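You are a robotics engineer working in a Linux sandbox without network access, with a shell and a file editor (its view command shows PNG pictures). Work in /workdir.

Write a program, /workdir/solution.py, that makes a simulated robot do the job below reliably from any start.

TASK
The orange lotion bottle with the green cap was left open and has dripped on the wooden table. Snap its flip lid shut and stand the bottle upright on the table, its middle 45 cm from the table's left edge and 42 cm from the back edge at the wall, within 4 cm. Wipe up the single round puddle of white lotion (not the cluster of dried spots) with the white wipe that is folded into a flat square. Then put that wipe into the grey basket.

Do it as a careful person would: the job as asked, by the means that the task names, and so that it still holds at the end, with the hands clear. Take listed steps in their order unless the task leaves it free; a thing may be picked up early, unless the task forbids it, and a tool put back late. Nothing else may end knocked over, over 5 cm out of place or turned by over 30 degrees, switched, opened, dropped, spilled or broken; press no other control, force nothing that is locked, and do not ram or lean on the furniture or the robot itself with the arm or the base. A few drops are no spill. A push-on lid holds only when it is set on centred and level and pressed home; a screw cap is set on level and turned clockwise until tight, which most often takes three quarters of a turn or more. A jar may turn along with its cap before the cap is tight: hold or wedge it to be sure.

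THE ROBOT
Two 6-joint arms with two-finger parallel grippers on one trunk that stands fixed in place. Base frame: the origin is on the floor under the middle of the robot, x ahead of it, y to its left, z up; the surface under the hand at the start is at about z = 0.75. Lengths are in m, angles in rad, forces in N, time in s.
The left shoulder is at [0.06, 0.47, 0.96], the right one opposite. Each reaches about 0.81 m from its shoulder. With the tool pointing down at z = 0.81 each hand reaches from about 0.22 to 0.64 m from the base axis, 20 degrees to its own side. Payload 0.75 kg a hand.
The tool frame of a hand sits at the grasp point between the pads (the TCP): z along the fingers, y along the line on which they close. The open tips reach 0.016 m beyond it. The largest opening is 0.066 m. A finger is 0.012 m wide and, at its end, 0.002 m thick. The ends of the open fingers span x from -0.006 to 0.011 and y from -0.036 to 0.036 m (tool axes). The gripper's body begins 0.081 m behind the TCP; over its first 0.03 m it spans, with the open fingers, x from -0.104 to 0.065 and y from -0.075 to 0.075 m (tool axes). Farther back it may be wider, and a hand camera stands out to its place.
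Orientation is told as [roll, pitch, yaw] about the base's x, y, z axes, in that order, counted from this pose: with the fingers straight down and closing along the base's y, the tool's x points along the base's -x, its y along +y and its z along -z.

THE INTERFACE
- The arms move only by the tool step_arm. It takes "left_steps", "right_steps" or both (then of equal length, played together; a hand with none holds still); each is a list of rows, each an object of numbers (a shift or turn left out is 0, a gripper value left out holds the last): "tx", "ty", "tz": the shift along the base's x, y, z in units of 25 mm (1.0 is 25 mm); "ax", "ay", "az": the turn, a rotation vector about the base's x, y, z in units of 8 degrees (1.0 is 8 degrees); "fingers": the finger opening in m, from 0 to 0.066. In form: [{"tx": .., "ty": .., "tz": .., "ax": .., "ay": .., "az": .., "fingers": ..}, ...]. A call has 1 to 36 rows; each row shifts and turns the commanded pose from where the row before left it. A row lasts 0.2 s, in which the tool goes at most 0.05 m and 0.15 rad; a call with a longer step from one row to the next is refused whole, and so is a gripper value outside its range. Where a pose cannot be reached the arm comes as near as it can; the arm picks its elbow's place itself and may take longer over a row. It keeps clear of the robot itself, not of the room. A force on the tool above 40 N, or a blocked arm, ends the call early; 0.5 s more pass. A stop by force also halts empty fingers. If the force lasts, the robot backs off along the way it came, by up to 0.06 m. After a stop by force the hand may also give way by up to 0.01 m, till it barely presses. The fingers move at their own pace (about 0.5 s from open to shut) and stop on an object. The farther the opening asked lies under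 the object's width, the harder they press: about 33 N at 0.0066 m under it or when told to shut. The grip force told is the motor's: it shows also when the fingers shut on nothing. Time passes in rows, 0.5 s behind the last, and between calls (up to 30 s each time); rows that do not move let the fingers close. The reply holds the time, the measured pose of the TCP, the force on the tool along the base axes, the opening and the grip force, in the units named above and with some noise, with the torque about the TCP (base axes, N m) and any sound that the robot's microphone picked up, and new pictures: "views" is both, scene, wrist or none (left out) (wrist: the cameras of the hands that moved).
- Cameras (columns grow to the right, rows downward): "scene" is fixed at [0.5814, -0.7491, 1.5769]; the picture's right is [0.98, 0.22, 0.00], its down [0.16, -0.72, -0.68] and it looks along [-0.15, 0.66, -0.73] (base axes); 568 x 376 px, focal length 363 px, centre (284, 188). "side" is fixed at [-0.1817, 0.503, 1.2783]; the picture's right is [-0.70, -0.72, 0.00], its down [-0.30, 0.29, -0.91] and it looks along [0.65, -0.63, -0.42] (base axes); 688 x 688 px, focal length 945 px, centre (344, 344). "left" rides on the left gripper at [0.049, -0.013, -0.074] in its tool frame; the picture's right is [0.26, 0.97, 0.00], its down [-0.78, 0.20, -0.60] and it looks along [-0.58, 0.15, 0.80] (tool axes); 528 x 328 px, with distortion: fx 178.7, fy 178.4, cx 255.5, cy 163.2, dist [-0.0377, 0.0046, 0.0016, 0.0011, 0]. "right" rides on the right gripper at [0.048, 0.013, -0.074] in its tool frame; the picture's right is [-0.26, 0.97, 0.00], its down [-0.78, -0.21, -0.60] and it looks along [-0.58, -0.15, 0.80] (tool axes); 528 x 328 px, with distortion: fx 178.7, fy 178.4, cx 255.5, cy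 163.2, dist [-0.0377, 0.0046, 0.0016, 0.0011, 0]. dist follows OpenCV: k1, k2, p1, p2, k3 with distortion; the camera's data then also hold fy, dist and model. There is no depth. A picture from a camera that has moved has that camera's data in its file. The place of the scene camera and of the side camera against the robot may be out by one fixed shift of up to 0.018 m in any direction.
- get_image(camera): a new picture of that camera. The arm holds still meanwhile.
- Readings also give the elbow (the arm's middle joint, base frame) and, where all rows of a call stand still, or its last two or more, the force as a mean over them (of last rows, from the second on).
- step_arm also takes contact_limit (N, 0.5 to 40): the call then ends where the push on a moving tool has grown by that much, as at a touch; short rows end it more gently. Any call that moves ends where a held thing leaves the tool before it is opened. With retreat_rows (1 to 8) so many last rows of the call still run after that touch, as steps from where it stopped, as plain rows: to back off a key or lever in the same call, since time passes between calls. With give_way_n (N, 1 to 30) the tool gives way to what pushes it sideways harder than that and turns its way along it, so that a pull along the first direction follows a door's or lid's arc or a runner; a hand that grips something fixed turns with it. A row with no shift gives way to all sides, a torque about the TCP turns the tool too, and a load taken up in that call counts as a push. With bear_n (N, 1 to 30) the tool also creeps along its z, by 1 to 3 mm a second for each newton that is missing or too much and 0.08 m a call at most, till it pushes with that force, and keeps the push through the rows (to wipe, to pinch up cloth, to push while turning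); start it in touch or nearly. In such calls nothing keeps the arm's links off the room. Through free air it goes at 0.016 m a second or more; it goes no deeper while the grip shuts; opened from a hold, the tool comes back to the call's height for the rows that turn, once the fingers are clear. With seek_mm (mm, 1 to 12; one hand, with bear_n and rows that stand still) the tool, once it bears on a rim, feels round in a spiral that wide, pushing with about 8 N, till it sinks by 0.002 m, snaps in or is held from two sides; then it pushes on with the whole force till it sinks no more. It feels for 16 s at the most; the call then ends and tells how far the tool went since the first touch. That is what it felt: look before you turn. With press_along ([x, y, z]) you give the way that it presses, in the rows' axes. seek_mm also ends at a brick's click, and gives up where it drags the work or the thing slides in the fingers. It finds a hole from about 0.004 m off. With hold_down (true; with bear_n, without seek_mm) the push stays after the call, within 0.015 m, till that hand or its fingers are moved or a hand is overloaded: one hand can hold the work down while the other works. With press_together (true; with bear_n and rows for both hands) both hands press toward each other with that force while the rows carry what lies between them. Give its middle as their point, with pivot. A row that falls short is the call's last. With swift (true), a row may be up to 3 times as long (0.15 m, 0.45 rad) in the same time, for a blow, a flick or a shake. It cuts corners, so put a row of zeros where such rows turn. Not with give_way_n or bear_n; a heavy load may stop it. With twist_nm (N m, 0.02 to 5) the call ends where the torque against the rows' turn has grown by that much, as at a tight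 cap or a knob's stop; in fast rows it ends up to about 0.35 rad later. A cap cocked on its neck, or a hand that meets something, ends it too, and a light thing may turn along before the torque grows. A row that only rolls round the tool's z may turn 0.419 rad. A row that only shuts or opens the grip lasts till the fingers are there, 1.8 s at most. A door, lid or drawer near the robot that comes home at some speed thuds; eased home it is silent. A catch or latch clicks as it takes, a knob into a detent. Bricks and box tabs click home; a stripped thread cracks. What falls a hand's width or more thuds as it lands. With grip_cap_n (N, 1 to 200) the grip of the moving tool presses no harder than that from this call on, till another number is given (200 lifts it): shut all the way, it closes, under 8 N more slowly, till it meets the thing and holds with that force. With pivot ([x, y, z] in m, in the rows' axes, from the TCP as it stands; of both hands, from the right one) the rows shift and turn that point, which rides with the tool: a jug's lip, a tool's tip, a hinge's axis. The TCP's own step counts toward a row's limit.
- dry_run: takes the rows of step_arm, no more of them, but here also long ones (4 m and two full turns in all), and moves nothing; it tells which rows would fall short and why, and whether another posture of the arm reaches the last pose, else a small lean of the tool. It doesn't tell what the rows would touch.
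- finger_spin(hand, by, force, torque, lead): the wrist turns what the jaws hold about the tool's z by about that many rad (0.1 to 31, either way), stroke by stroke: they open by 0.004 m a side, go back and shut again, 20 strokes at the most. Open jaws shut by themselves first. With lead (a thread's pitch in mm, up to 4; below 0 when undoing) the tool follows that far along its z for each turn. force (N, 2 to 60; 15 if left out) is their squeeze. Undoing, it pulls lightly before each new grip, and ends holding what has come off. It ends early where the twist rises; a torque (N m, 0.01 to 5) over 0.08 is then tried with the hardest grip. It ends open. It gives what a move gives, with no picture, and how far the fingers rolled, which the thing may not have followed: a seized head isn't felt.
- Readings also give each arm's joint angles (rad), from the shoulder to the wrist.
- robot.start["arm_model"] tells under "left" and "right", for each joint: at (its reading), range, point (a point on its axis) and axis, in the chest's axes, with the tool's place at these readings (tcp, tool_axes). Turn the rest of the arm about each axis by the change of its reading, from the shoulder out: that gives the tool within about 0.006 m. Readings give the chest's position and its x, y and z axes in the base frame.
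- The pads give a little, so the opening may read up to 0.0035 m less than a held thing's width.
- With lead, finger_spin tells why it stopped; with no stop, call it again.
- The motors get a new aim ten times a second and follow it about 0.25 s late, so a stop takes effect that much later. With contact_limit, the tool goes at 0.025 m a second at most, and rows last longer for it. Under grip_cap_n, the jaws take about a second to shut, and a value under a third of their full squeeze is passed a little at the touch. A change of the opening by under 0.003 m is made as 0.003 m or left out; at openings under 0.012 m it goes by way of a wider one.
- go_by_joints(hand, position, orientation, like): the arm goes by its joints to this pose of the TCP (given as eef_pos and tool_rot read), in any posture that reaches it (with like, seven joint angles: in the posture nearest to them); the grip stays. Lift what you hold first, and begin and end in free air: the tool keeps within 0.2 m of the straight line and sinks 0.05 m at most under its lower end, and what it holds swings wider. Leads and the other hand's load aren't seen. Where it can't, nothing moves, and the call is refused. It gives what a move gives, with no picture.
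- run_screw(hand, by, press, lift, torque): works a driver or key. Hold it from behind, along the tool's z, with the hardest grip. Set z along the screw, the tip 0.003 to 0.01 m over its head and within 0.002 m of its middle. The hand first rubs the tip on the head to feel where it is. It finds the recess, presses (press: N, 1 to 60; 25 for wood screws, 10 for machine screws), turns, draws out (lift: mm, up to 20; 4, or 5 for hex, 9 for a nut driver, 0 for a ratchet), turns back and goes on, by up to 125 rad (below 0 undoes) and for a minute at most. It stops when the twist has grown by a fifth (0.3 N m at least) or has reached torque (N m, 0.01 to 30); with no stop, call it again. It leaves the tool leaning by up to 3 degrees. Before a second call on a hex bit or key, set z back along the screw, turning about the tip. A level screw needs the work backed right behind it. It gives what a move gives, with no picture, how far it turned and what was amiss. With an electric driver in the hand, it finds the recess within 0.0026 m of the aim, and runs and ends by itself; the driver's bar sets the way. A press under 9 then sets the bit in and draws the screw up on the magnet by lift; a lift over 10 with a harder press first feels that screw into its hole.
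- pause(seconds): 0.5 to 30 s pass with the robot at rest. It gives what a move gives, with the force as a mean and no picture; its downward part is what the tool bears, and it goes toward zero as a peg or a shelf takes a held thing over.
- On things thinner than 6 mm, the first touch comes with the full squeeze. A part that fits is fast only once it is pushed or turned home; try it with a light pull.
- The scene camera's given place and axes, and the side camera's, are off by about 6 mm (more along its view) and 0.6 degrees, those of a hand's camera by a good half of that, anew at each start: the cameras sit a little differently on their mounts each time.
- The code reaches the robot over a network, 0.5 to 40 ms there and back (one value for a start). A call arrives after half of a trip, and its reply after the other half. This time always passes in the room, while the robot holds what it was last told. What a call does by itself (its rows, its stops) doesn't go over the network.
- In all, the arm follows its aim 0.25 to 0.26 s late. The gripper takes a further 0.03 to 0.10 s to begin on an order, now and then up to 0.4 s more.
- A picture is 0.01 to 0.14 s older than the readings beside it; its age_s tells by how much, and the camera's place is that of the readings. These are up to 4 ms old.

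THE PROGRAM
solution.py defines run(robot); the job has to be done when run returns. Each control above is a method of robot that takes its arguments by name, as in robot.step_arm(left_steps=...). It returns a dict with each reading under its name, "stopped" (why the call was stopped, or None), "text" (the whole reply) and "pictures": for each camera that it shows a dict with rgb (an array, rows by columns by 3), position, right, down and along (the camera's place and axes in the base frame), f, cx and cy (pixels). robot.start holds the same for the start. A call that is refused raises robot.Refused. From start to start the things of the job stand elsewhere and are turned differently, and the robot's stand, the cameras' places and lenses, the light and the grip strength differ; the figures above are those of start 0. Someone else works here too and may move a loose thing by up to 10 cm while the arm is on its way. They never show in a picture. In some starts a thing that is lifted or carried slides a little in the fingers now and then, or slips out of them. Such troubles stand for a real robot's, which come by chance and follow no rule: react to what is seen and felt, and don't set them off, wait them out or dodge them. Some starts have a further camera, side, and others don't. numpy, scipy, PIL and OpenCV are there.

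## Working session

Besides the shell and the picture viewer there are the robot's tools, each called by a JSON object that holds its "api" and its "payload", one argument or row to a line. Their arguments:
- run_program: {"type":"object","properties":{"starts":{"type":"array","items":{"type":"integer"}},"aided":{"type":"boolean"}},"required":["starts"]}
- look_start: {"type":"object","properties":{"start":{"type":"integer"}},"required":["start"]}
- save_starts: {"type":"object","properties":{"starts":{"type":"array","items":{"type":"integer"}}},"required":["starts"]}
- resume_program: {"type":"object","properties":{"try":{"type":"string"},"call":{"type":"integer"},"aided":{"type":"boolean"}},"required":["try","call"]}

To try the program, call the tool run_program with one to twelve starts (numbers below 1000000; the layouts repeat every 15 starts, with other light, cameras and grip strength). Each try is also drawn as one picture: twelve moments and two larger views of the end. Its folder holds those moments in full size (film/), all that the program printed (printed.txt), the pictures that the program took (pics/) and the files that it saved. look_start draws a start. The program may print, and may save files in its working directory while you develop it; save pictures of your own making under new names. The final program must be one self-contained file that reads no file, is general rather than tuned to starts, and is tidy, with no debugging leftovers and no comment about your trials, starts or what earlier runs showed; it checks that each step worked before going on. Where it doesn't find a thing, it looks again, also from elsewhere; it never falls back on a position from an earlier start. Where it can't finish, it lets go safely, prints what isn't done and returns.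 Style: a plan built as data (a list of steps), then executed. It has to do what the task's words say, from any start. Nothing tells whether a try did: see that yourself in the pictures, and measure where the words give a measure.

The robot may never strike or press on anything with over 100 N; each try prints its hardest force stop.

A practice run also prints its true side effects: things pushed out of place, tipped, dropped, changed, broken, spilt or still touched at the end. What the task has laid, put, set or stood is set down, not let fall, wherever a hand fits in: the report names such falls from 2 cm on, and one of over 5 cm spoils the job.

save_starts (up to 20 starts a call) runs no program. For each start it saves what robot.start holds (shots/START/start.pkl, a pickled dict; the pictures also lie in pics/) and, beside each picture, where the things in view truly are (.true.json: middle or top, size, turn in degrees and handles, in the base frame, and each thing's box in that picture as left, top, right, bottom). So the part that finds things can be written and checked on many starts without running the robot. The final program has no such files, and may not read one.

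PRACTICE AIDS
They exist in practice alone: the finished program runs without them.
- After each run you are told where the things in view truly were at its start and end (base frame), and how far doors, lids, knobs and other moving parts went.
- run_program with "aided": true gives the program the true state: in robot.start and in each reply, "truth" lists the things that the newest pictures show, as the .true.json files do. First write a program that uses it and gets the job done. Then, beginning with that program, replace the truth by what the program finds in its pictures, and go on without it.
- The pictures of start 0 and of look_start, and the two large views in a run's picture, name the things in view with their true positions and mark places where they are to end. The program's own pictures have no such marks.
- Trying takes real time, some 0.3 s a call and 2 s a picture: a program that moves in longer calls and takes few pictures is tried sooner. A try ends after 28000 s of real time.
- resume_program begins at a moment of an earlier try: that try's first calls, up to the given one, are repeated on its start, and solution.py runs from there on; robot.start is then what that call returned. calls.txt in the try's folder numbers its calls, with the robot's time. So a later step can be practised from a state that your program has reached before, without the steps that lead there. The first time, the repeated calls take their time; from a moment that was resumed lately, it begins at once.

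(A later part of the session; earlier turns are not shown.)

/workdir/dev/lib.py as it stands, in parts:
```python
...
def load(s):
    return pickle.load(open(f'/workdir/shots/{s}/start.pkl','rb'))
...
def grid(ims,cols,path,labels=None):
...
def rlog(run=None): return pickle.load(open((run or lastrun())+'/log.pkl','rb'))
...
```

```bash
cd /workdir; ls; ls dev view runs | head -120; cat dev/lib.py; cat dev/head.py
```

```text
dev
pics
runs
shots
solution.py
start0
view
dev:
e1.py
e2.py
e3.py
e4.py
head.py
kin.py
lib.py
t1.py
t2.py

runs:
002_start0
003_start2
004_start0
005_start9
006_start13
006_start16
006_start8
006_start9

view:
a.png
b.png
import pickle, json, numpy as np, cv2, glob, os
from PIL import Image
def load(s):
    return pickle.load(open(f'/workdir/shots/{s}/start.pkl','rb'))
def truth(s):
    d={}
    for f in sorted(glob.glob(f'/workdir/shots/{s}/pics/*.true.json')):
        for t in json.load(open(f))['things']:
            d.setdefault(t['name'],t)
    return d
def grid(ims,cols,path,labels=None):
    h=max(i.shape[0] for i in ims); w=max(i.shape[1] for i in ims)
    rows=(len(ims)+cols-1)//cols
    out=np.zeros((rows*h,cols*w,3),np.uint8)
    for k,i in enumerate(ims):
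        if i.ndim==2: i=np.dstack([i]*3)
        i=np.ascontiguousarray(i).copy()
        if labels is not None: cv2.putText(i,str(labels[k]),(4,16),cv2.FONT_HERSHEY_SIMPLEX,0.55,(0,255,255),2)
        out[k//cols*h:k//cols*h+i.shape[0],k%cols*w:k%cols*w+i.shape[1]]=i
    Image.fromarray(out).save(path)
def lastrun(k=-1): return sorted(glob.glob('/workdir/runs/*'))[k]
def rlog(run=None): return pickle.load(open((run or lastrun())+'/log.pkl','rb'))
def proj0(c,P):
    d=np.asarray(P,float)-c['position']; return np.stack([c['cx']+c['f']*(d@c['right'])/(d@c['along']),c['cy']+c['f']*(d@c['down'])/(d@c['along'])],-1)
def crop(c,P,r=0.1,size=(400,300)):
    uv=proj0(c,P); k=c['f']*r/np.linalg.norm(np.asarray(P)-c['position'])
    s=size[0]/(2*k); M=np.array([[s,0,size[0]/2-s*uv[0]],[0,s,size[1]/2-s*uv[1]]])
    return cv2.warpAffine(c['rgb'],M,size,flags=cv2.INTER_CUBIC)
import numpy as np, cv2, pickle, time
from scipy.spatial.transform import Rotation as Rot
DOWN=np.diag([-1.,1.,-1.]); Z=np.array([0,0,1.])
def rpy2R(r): return Rot.from_euler('xyz',r).as_matrix()@DOWN
def Rz(a): return Rot.from_rotvec([0,0,a]).as_matrix()
def Ry(a): return Rot.from_rotvec([0,a,0]).as_matrix()
def Rx(a): return Rot.from_rotvec([a,0,0]).as_matrix()
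def aim(yaw,tilt): return Rz(np.radians(yaw))@Ry(-np.radians(tilt))@DOWN
np.set_printoptions(precision=4,suppress=True,linewidth=200)
class Kin:
    def __init__(s,start,h):
        m=start['arm_model'][h]; k=[i for i,r in enumerate(m['range']) if r[1]>r[0]]
        s.k=k; C=np.array(start['chest axes'],float).T; c=np.array(start['chest position'],float)
        s.at=np.array(m['at'])[k]; s.range=np.array(m['range'])[k]
        s.pt=np.array(m['point'])[k]@C.T+c; s.ax=np.array(m['axis'])[k]@C.T; s.ax/=np.linalg.norm(s.ax,axis=1)[:,None]
        s.tcp=C@np.array(m['tcp'])+c; s.R=Rot.from_matrix(C@np.array(m['tool_axes']).T).as_matrix()
    def fk(s,q):
        R=np.eye(3); t=np.zeros(3); P=[];A=[]
        for p,a,d in zip(s.pt,s.ax,q-s.at):
            P.append(R@p+t); A.append(R@a)
            Q=cv2.Rodrigues(a*d)[0]; t=t+R@(p-Q@p); R=R@Q
        return R@s.tcp+t,R@s.R,np.array(P),np.array(A)
    def jac(s,q):
        p,R,P,A=s.fk(q); return np.vstack([np.cross(A,p-P).T,A.T])
    def ik(s,p,R,q):
        q=np.array(q,float)
        for it in range(60):
            p0,R0,P,A=s.fk(q)
            e=np.r_[p-p0,0.2*cv2.Rodrigues(R@R0.T)[0].ravel()]
            if np.linalg.norm(e)<1e-4: return q
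            J=np.vstack([np.cross(A,p0-P).T,0.2*A.T])
            dq=J.T@np.linalg.solve(J@J.T+1e-4*np.eye(6),e)
            q=np.clip(q+dq*min(1,0.4/np.abs(dq).max()),s.range[:,0],s.range[:,1])
        return None
class X:
    def __init__(s,robot,start=None):
        s.r=robot; s.last=start or robot.start; s.log=[robot.start]; s.truth={}
        s.upd(robot.start)
        s.cmd={h:[s.pos(h),s.rot(h)] for h in('left','right')}
        s.kin={h:Kin(robot.start,h) for h in('left','right')}
        s.lead={h:np.radians([0.25,1.2,0.9,0.2,0.55,0.25]) for h in('left','right')}
    def upd(s,rep):
        if 'left_eef_pos' in rep: s.last=rep
        for t in (rep.get('truth') or []): s.truth[t['name']]=t
    def pos(s,h): return np.array(s.last[h+'_eef_pos'],float)
    def rot(s,h): return rpy2R(s.last[h+'_tool_rot'])
    def q(s,h): return np.array(s.last[h+'_joint angles'])[s.kin[h].k]
    def torows(s,h,poses,fingers=None):
        rows=[]
        for p,R in poses:
            p0,R0=s.cmd[h]
            t=(p-p0)/0.025; a=Rot.from_matrix(R@R0.T).as_rotvec()/np.radians(8)
            n=int(max(1,np.ceil(np.linalg.norm(t)/1.95),np.ceil(np.linalg.norm(a)/1.05)))
            row={k:float(v)/n for k,v in zip(['tx','ty','tz','ax','ay','az'],np.r_[t,a])}
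            if fingers is not None: row['fingers']=float(fingers)
            rows+=[dict(row) for _ in range(n)]; s.cmd[h]=[np.array(p,float),R]
        return rows
    def path(s,h,way,v=0.03,w=0.12,relax=True,fingers=None,tag='',**kw):
        K=s.kin[h]; q=s.q(h); p0,R0=s.pos(h),s.rot(h)
        q=K.ik(p0,R0,q); qc=K.ik(*s.cmd[h],q); lead=qc-q if qc is not None else q*0
        D=s.lead[h]; poses=[]
        for p,R in way:
            p=np.array(p,float); R=R0 if R is None else R
            rv=Rot.from_matrix(R@R0.T).as_rotvec()
            n=int(max(1,np.ceil(np.linalg.norm(p-p0)/v),np.ceil(np.linalg.norm(rv)/w)))
            for k in range(1,n+1):
                qn=K.ik(p0+(p-p0)*k/n,Rot.from_rotvec(rv*k/n).as_matrix()@R0,q)
                if qn is None: raise RuntimeError(f'no ik {h} {p0+(p-p0)*k/n}')
                lead=np.clip(lead+8*(qn-q),-D,D); q=qn
                poses.append(K.fk(q+lead)[:2])
            p0,R0=p,R
        if relax: poses+=[poses[-1],(p0,R0)]
        s.want=(p0,R0,q)
        return s.call(h,s.torows(h,poses,fingers),tag,**kw)
    def move(s,h,p,R=None,**kw): return s.path(h,[(p,R)],**kw)
    def goto(s,h,p,R=None,n=2,tol=0.002,**kw):
        p=np.array(p,float); views=kw.pop('views',None)
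        R=s.rot(h) if R is None else R
        r=s.move(h,p,R,**kw); kw.pop('fingers',None)
        for k in range(n):
            if np.linalg.norm(p-s.pos(h))<tol or r['stopped']: break
            r=s.move(h,p,R,**kw)
        if views: s.pic(h)
        return r
    def raw(s,h,d,n=1,tag='raw',fingers=None,**kw):
        p,R=s.cmd[h]; s.want=None
        return s.call(h,s.torows(h,[(p+np.array(d)*k/n,R) for k in range(1,n+1)],fingers),tag,**kw)
    def call(s,h,rows,tag='',**kw):
        for i in range(0,len(rows),36):
            k=dict(kw)
            if i+36<len(rows): k.pop('views',None)
            rep=s.r.step_arm(**{h+'_steps':rows[i:i+36]},**k); s.upd(rep); rep['tag']=tag; rep['cmd']={a:[b[0].copy(),b[1].copy()] for a,b in s.cmd.items()}; s.log.append(rep)
            if rep['stopped'] or 'out of reach' in rep['text'] or 'bear_n' in kw:
                s.cmd[h]=[s.pos(h),s.rot(h)]
                if 'bear_n' not in kw or rep['stopped']: break
        want=getattr(s,'want',None); e=''
        if want is not None: e=f"err {((s.pos(h)-want[0])*1000).round(1)} dq {np.degrees(s.q(h)-want[2]).round(1)}"
        print(f"{len(s.log)-1} {tag} {h} t={rep['time_s']:.1f}",s.pos(h),e,'F',rep[h+'_ft_force'],'w',rep[h+'_gripper_width'],rep[h+'_grip_force'],[t for t in rep['text'].split('\n') if not t.startswith(('left_','right_','chest','time','stops so','left joints','right joints'))])
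        s.want=None
        return rep
    def grip(s,h,w,n=1,**kw):
        return s.call(h,[{'fingers':float(w)}]*n,'grip',**kw)
    def pic(s,c,tag=''):
        rep=s.r.get_image(camera=c); s.upd(rep); rep['tag']=tag; rep['state']={k:v for k,v in s.last.items() if k.startswith(('left_','right_'))}; s.log.append(rep); return rep
    def save(s,name='log.pkl'):
        pickle.dump([dict(r) for r in s.log],open(name,'wb'))
def run(robot):
    x=X(robot)
    try: main(x)
    finally: x.save()
```

```bash
cd /workdir; cat dev/e4.py; cat dev/t2.py; cat shots/0/pics/*scene.true.json | head -c 5000
```

```text
def main(x):
    rng=np.random.default_rng(1)
    def rawto(h,p,R,v=0.03,**kw):
        p0,R0=x.cmd[h]; rv=Rot.from_matrix(R@R0.T).as_rotvec(); p=np.array(p,float)
        n=int(max(1,np.ceil(np.linalg.norm(p-p0)/v),np.ceil(np.linalg.norm(rv)/0.12)))
        x.want=(p,R,x.kin[h].ik(p,R,x.q(h)))
        x.call(h,x.torows(h,[(p0+(p-p0)*k/n,Rot.from_rotvec(rv*k/n).as_matrix()@R0) for k in range(1,n+1)],0.066),**kw)
    rawto('right',[0.30,-0.35,1.03],DOWN)
    rawto('left',[0.33,0.30,1.05],DOWN,views='both')
    for p,y,t in [([0.43,0.30,1.05],0,0),([0.43,0.40,1.05],0,0),([0.33,0.40,1.05],0,0),([0.55,0.38,1.05],0,0),([0.62,0.38,1.05],0,20),([0.40,0.2,1.0],-45,0),([0.40,0.2,1.0],-90,10),([0.40,0.2,1.0],45,10),([0.40,0.2,1.0],-45,30),([0.45,0.12,0.98],-45,45),([0.55,0.05,0.98],-45,55),([0.40,0.2,0.98],-90,50),([0.33,0.3,0.98],0,0)]:
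        rawto('left',p,aim(y,t),views='wrist')
    for d in [(0,0,-1),(0,0,1),(1,0,0),(-1,0,0),(0,1,0),(0,-1,0)]:
        for k in range(2): rawto('left',x.cmd['left'][0]+0.015*np.array(d),DOWN,v=0.008)
        x.want=(*x.cmd['left'],x.kin['left'].ik(*x.cmd['left'],x.q('left')))
        x.call('left',[{'tx':0.0}]*5,'wait')
    rawto('left',[0.33,0.40,1.05],DOWN)
    for p,y,t in [([0.30,-0.2,1.0],0,0),([0.40,-0.2,1.0],0,0),([0.32,-0.1,1.0],0,0),([0.32,-0.1,1.0],45,0),([0.32,-0.1,0.87],0,0),([0.32,-0.1,0.87],60,15),([0.35,-0.05,1.0],60,30),([0.40,0.05,1.0],90,45),([0.5,-0.25,1.0],25,20)]:
        rawto('right',p,aim(y,t),views='wrist')
from lib import *
from scipy.optimize import least_squares
exec(open('head.py').read())
def proj(c,P,x):
    Rc=np.array([c['right'],c['down'],c['along']]).T
    Rc=Rot.from_rotvec(x[:3]).as_matrix()@Rc
    d=(np.asarray(P,float)-c['position']-x[3:])@Rc
    u=d[:,0]/d[:,2]; v=d[:,1]/d[:,2]
    if 'dist' in c:
        k1,k2,p1,p2,k3=c['dist']; r=u*u+v*v; g=1+k1*r+k2*r*r
        u,v=u*g+2*p1*u*v+p2*(r+2*u*u), v*g+p1*(r+2*v*v)+2*p2*u*v
    return np.c_[c['cx']+c['f']*u,c['cy']+c.get('fy',c['f'])*v]
def pts(t):
    if 'size' in t and len(t['size'])==3 and t['tilt']<2:
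        s=np.array(t['size'])/2
        return np.array([[a,b,c] for a in(-1,1) for b in(-1,1) for c in(-1,1)])*s@Rz(np.radians(t['yaw'])).T+t['centre'],0
    if t['name'] in('folded wet wipe','dish cloth'): return np.array(t['corners']),1
    return None,0
def fit(c,things):
    H,W=c['rgb'].shape[:2]
    it=[]
    for t in things:
        if 'box' not in t: continue
        b=t['box']
        if b[0]<=0 or b[1]<=0 or b[2]>=W-1 or b[3]>=H-1: continue
        if t['name'] in('folded wet wipe','dish cloth'): it.append((np.array(t['corners']),np.array(b),1))
        elif 'cap' in t['name'] or 'lid' in t['name']: it.append((np.array([t['centre']]),np.array(b),0))
    def res(x):
        r=[x[3:]/0.01]
        for P,b,full in it:
            uv=proj(c,P,x); e=np.r_[uv.min(0),uv.max(0)]-b
            r.append(e if full else (e[:2]+e[2:])/2)
        return np.concatenate(r)
    if len(it)<3: return None
    o=least_squares(res,np.zeros(6),x_scale=0.01)
    return np.degrees(o.x[:3]).round(1),(o.x[3:]*1000).round(0),len(it),np.sqrt(np.mean(o.fun**2)).round(1)
if __name__=='__main__':
    L=pickle.load(open('../runs/002_start0/log.pkl','rb'))
    for i,r in enumerate(L):
        for n,c in r['pictures'].items():
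            if len(r['pictures'])==1: print(i,n,c['position'],fit(c,r['truth']))
    for s in range(20):
        st=load(s)
        print(s,[ (n,fit(st['pictures'][n],json.load(open(f'../shots/{s}/pics/000_{n}.true.json'))['things'])) for n in ('left','right','scene')])
{"time_s": 0.0, "things": [{"name": "hand lotion flip lid", "centre": [0.344, 0.146, 0.891], "handles": [[0.344, 0.145, 0.905]], "moves": "turns", "axis": [0.95, 0.32, 0.0], "pivot": [0.342, 0.151, 0.877], "now": 100.0, "shut_open": [0.0, 150.0], "box": [267, 122, 281, 130]}, {"name": "hand lotion bottle", "centre": [0.337, 0.165, 0.809], "size": [0.055, 0.031, 0.119], "yaw": -161.0, "tilt": 0, "foot_top_z": [0.75, 0.869], "box": [265, 130, 282, 158]}, {"name": "wooden table", "top": [0.498, -0.08, 0.75], "size": [1.24, 0.725], "yaw": -90.0}, {"name": "folded wet wipe", "centre": [0.339, 0.012, 0.752], "corners": [[0.38, 0.045, 0.754], [0.305, 0.05, 0.75], [0.301, -0.025, 0.75], [0.375, -0.03, 0.753]], "top_z": 0.758, "own_corners": [[0.306, 0.05, 0.75], [0.305, 0.05, 0.75], [0.306, 0.049, 0.751], [0.307, 0.05, 0.751]], "lies_open": 0.27, "box": [248, 177, 278, 198]}, {"name": "plastic basket", "centre": [0.557, -0.286, 0.788], "size": [0.264, 0.351, 0.077], "yaw": -96.0, "tilt": 0, "foot_top_z": [0.75, 0.827], "box": [234, 216, 397, 350]}, {"name": "hand lotion cap", "centre": [0.337, 0.165, 0.868], "size": [0.054, 0.028, 0.016], "yaw": -161.0, "tilt": 0, "foot_top_z": [0.86, 0.877], "box": [265, 125, 282, 133]}, {"name": "crumpled wet wipe", "centre": [0.486, -0.21, 0.762], "corners": [[0.545, -0.189, 0.753], [0.425, -0.165, 0.779], [0.425, -0.234, 0.759], [0.542, -0.257, 0.769]], "top_z": 0.779, "own_corners": [[0.425, -0.165, 0.779], [0.448, -0.244, 0.753], [0.516, -0.268, 0.771], [0.516, -0.17, 0.753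]], "lies_open": 0.53, "box": [269, 231, 321, 271]}, {"name": "fresh wet wipe", "centre": [0.519, -0.33, 0.76], "corners": [[0.598, -0.291, 0.759], [0.449, -0.275, 0.759], [0.439, -0.368, 0.759], [0.588, -0.384, 0.759]], "top_z": 0.76, "own_corners": [[0.446, -0.303, 0.76], [0.442, -0.34, 0.76], [0.591, -0.356, 0.76], [0.595, -0.319, 0.76]], "lies_open": 0.66, "box": [275, 287, 304, 309]}, {"name": "pack of wet wipes", "centre": [0.519, -0.331, 0.759], "corners": [[0.636, -0.275, 0.76], [0.416, -0.252, 0.76], [0.402, -0.384, 0.76], [0.621, -0.408, 0.76]], "top_z": 0.768, "box": [247, 261, 348, 334]}, {"name": "elbow rub flip lid", "centre": [0.751, 0.221, 0.893], "handles": [[0.736, 0.222, 0.892]], "moves": "turns", "axis": [0.07, 1.0, 0.0], "pivot": [0.766, 0.22, 0.89], "now": -0.0, "shut_open": [0.0, 150.0], "box": [403, 125, 414, 132]}, {"name": "elbow rub cap", "centre": [0.751, 0.221, 0.88], "size": [0.031, 0.03, 0.018], "yaw": -94.0, "tilt": 0, "foot_top_z": [0.871, 0.89], "box": [402, 130, 413, 137]}, {"name": "night lotion flip lid", "centre": [0.755, 0.299, 0.893], "handles": [[0.74, 0.298, 0.892]], "moves": "turns", "axis": [-0.07, 1.0, 0.0], "pivot": [0.77, 0.301, 0.89], "now": -0.0, "shut_open": [0.0, 150.0], "box": [404, 111, 414, 117]}, {"name": "night lotion cap", "centre": [0.755, 0.3, 0.88], "size": [0.031, 0.03, 0.018], "yaw": -86.0, "tilt": 0, "foot_top_z": [0.871, 0.89], "box": [403, 115, 414, 122]}]}
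```

View /workdir/start0/pics/000_scene.png

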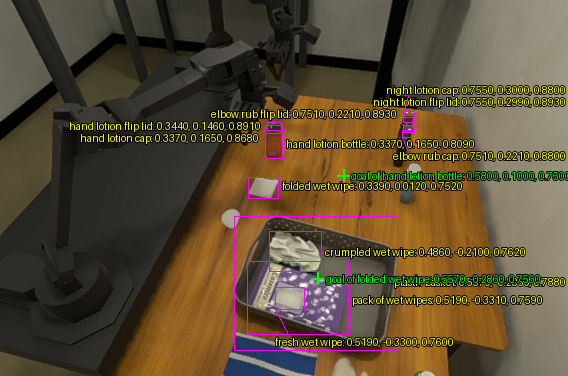

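```bash
cd /workdir/dev; cat > v1.py <<'E'
from lib import *
ims=[];lab=[]
for s in range(15):
    st=load(s); ims.append(st['pictures']['scene']['rgb']); lab.append(f"{s} {'side' in st['pictures']}")
grid(ims,3,'../view/a.png',lab)
E
python v1.py
```

```text
(no output)
```

View /workdir/view/a.png

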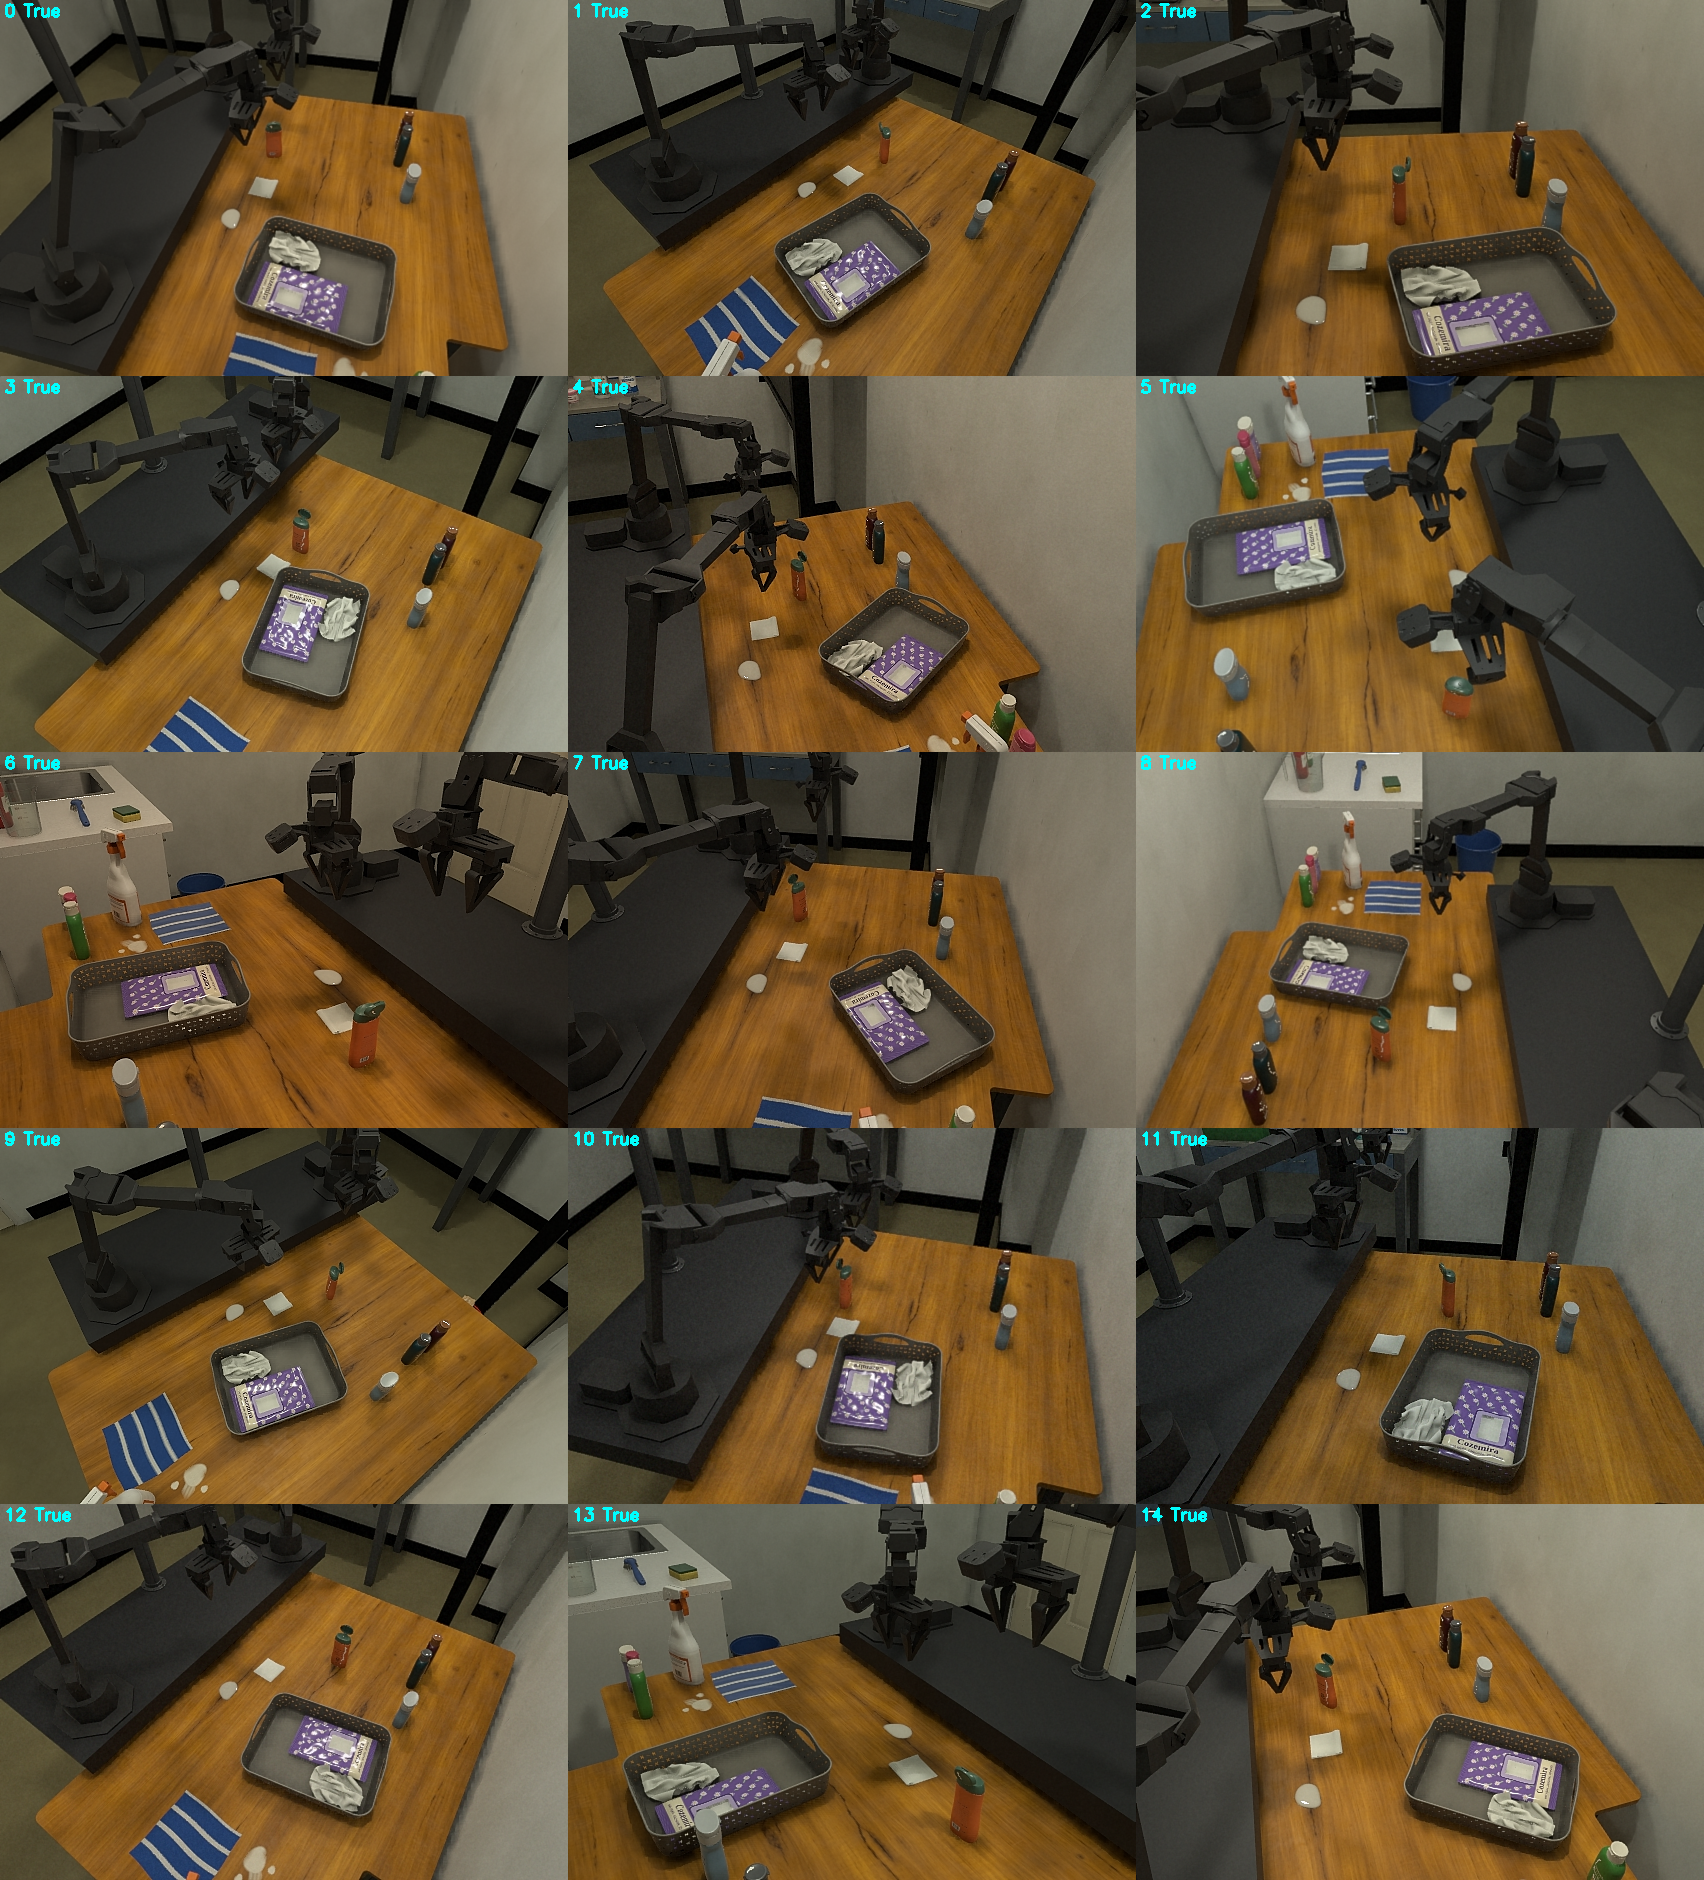

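```bash
cd /workdir/dev; cat > c1.py <<'E'
from lib import *
import sys
L=rlog('../runs/006_start%s'%sys.argv[1])
ims=[];lab=[]
for i,r in enumerate(L):
    for n,c in r['pictures'].items():
        if n in('left','right') and i>0: ims.append(c['rgb']); lab.append(f'{i} {n} {np.round(c["position"],2)}')
print(len(ims)); grid(ims[:24],4,'../view/a.png',lab)
E
python c1.py 9
```

```text
23
```

View /workdir/view/a.png

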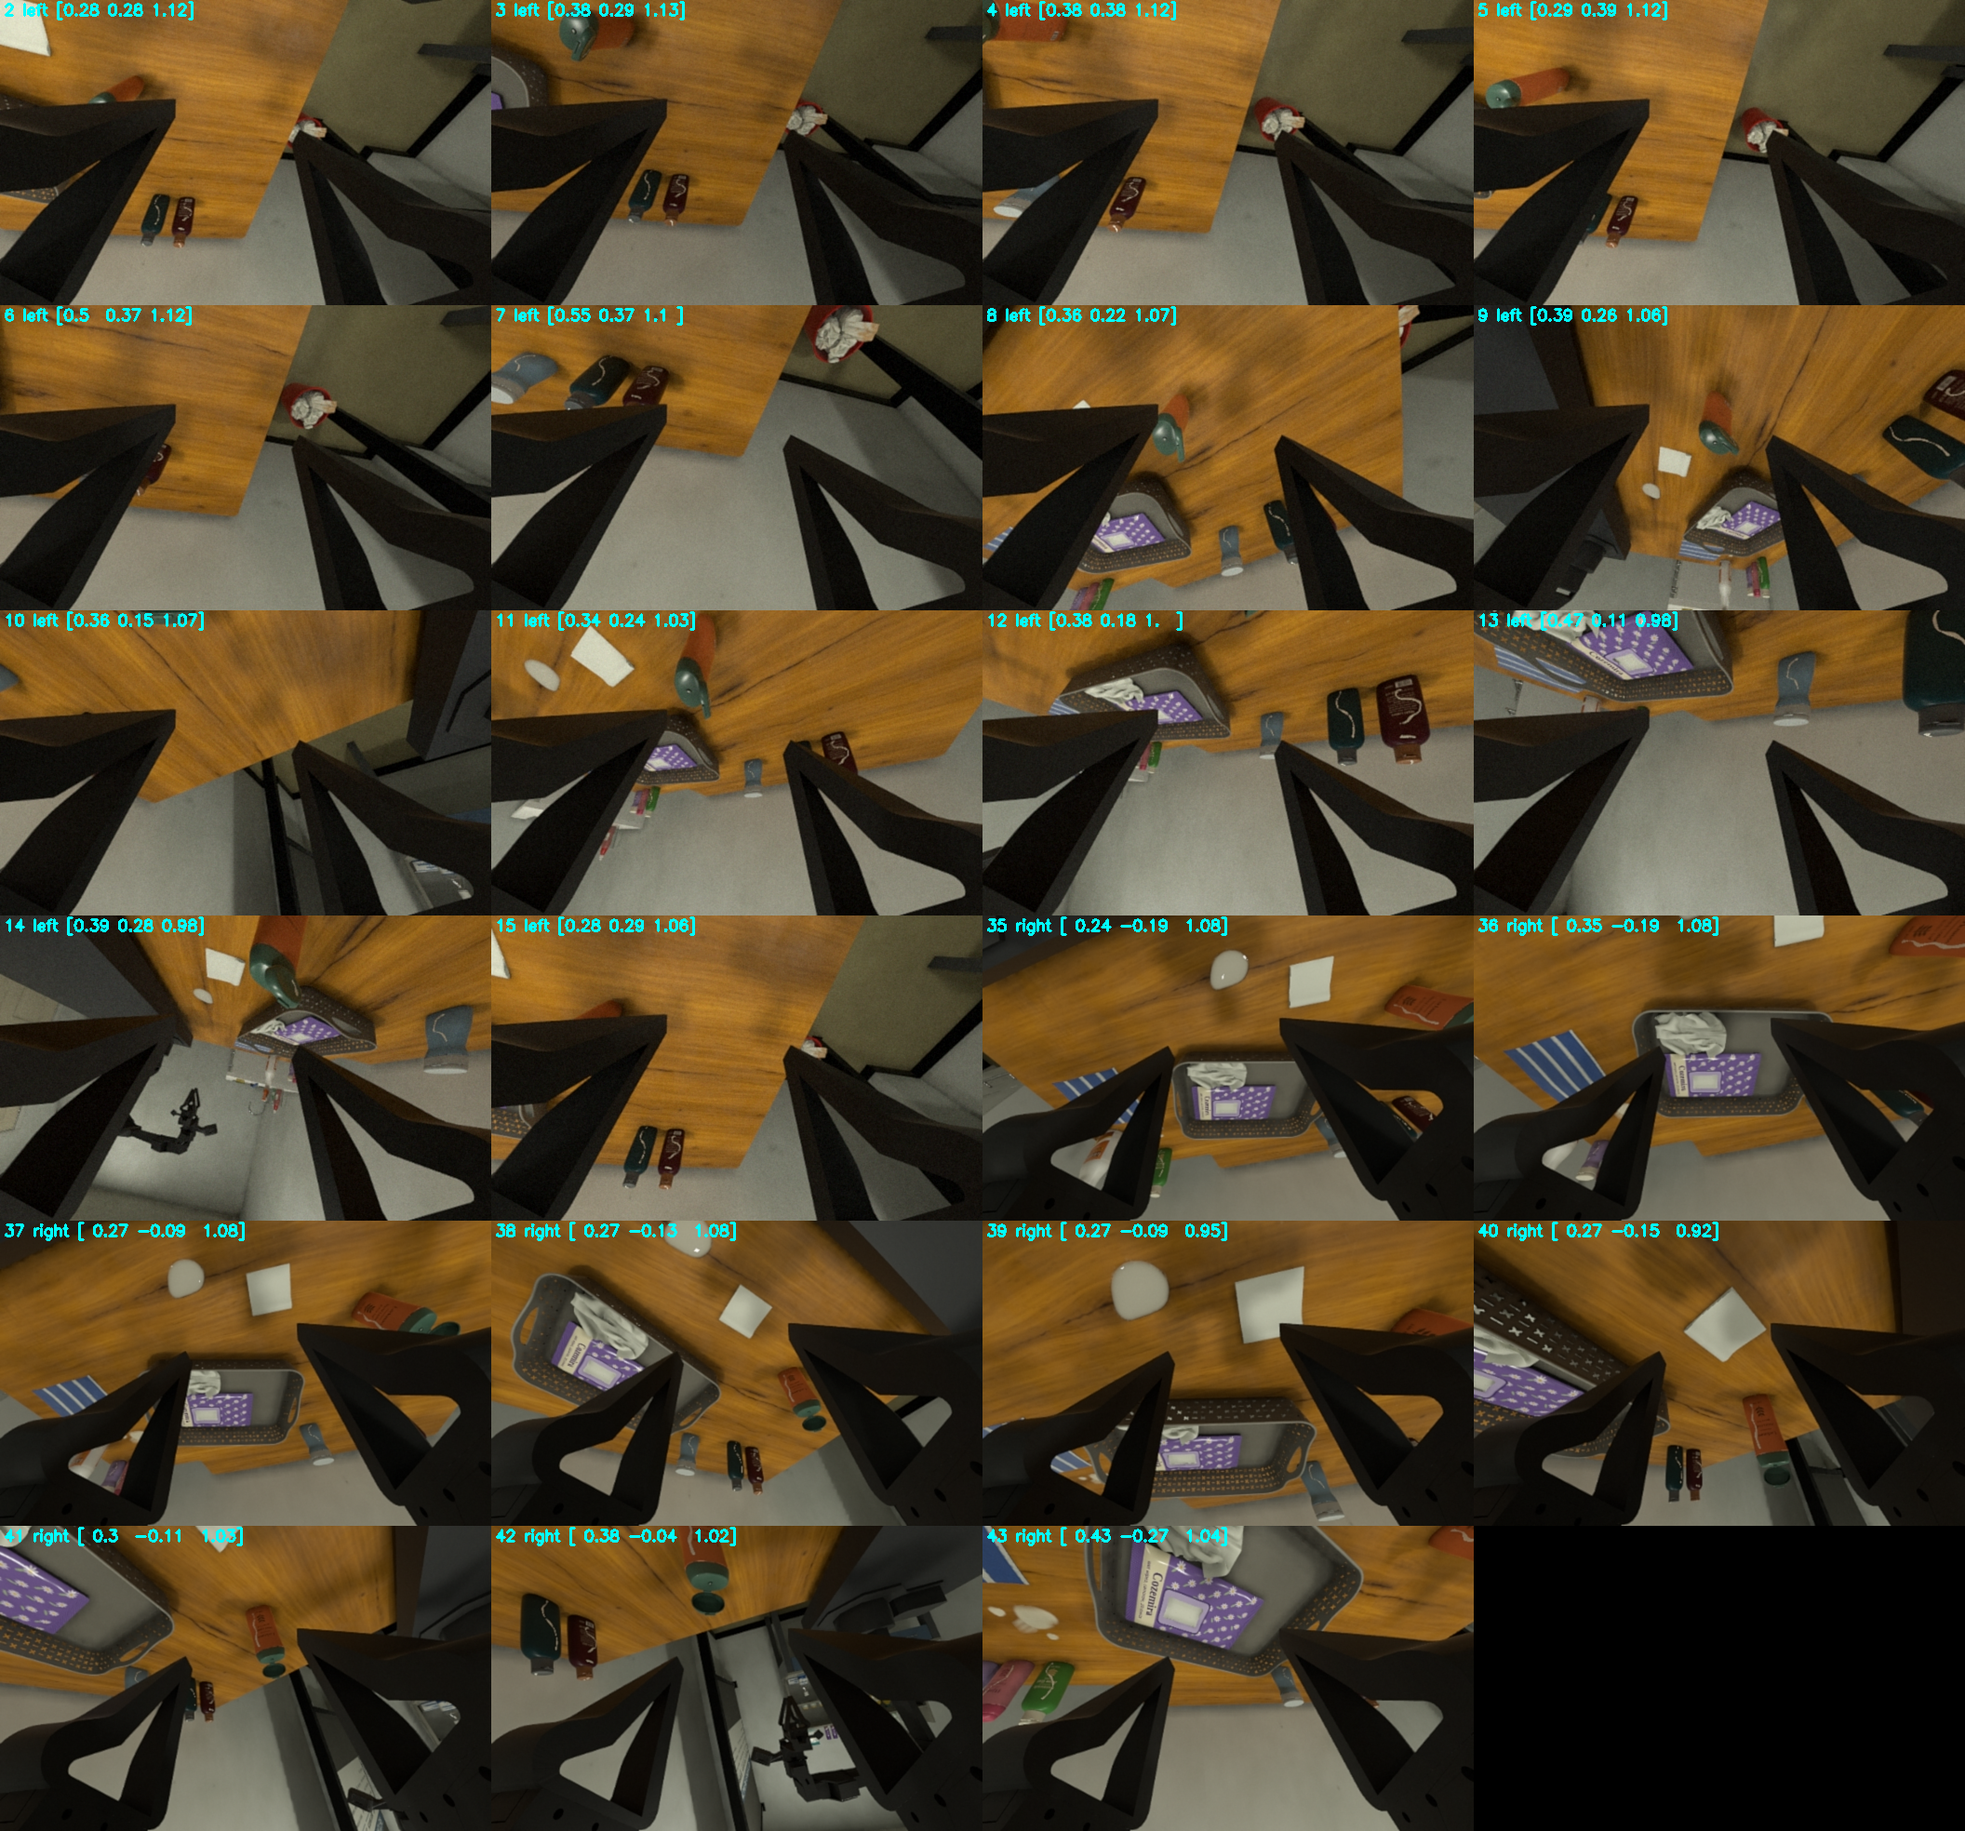

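```bash
cd /workdir/dev; cat > cam.py <<'E'
import numpy as np, cv2
from scipy.spatial.transform import Rotation as Rot
TZ=0.75
class Cam:
    def __init__(s,c):
        s.rgb=c['rgb']; s.p=np.array(c['position'],float); s.R=Rot.from_matrix(np.array([c['right'],c['down'],c['along']],float).T).as_matrix()
        s.K=np.array([[c['f'],0,c['cx']],[0,c.get('fy') or c['f'],c['cy']],[0,0,1.]]); s.d=np.array(c.get('dist') if c.get('dist') is not None else np.zeros(5),float)
        s.p0,s.R0=s.p.copy(),s.R.copy()
    def proj(s,P):
        d=(np.asarray(P,float)-s.p)@s.R; z=np.maximum(d[...,2],1e-3)
        u=d[...,0]/z; v=d[...,1]/z; r=np.minimum(u*u+v*v,5.); k1,k2,p1,p2,k3=s.d; g=1+k1*r+k2*r*r+k3*r**3
        u,v=u*g+2*p1*u*v+p2*(r+2*u*u), v*g+p1*(r+2*v*v)+2*p2*u*v
        return np.stack([s.K[0,2]+s.K[0,0]*u,s.K[1,2]+s.K[1,1]*v],-1)
    def local(s,uv):
        n=cv2.undistortPointsIter(np.asarray(uv,float).reshape(-1,1,2),s.K,s.d,None,None,(3,20,1e-7)).reshape(-1,2)
        return np.c_[n,np.ones(len(n))]
    def hit(s,uv,z=TZ):
        d=s.local(uv)@s.R.T; return s.p+d*((z-s.p[2])/d[:,2])[:,None]
def gridpts(x0,x1,y0,y1,res,z=TZ):
    X,Y=np.meshgrid(np.arange(x1,x0,-res),np.arange(y1,y0,-res),indexing='ij'); return np.stack([X,Y,np.full_like(X,z)],-1)
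def ortho(c,G,img=None,interp=cv2.INTER_LINEAR):
    uv=c.proj(G).astype(np.float32); return cv2.remap(c.rgb if img is None else img,uv[...,0],uv[...,1],interp)
E
cat > c2.py <<'E'
from lib import *
from cam import *
import sys
L=rlog('../runs/006_start%s'%sys.argv[1])
G=gridpts(0.15,1.05,-0.3,0.6,0.002)
ims=[];lab=[]
for i,r in enumerate(L):
    for n,c in r['pictures'].items():
        if i in(2,3,4,6,8,9,11,15,37,39): 
            C=Cam(c); g=np.log(C.rgb[...,:2].astype(np.float32).sum(-1)+10); o=ortho(C,G,g); 
            b=cv2.GaussianBlur(o,(0,0),0.8)-cv2.GaussianBlur(o,(0,0),5)
            ims.append(np.clip(128+b*1500,0,255).astype(np.uint8)); lab.append(f'{i} {n}')
print(len(ims)); grid(ims[:12],4,'../view/a.png',lab)
E
python c2.py 9
```

```text
11
```

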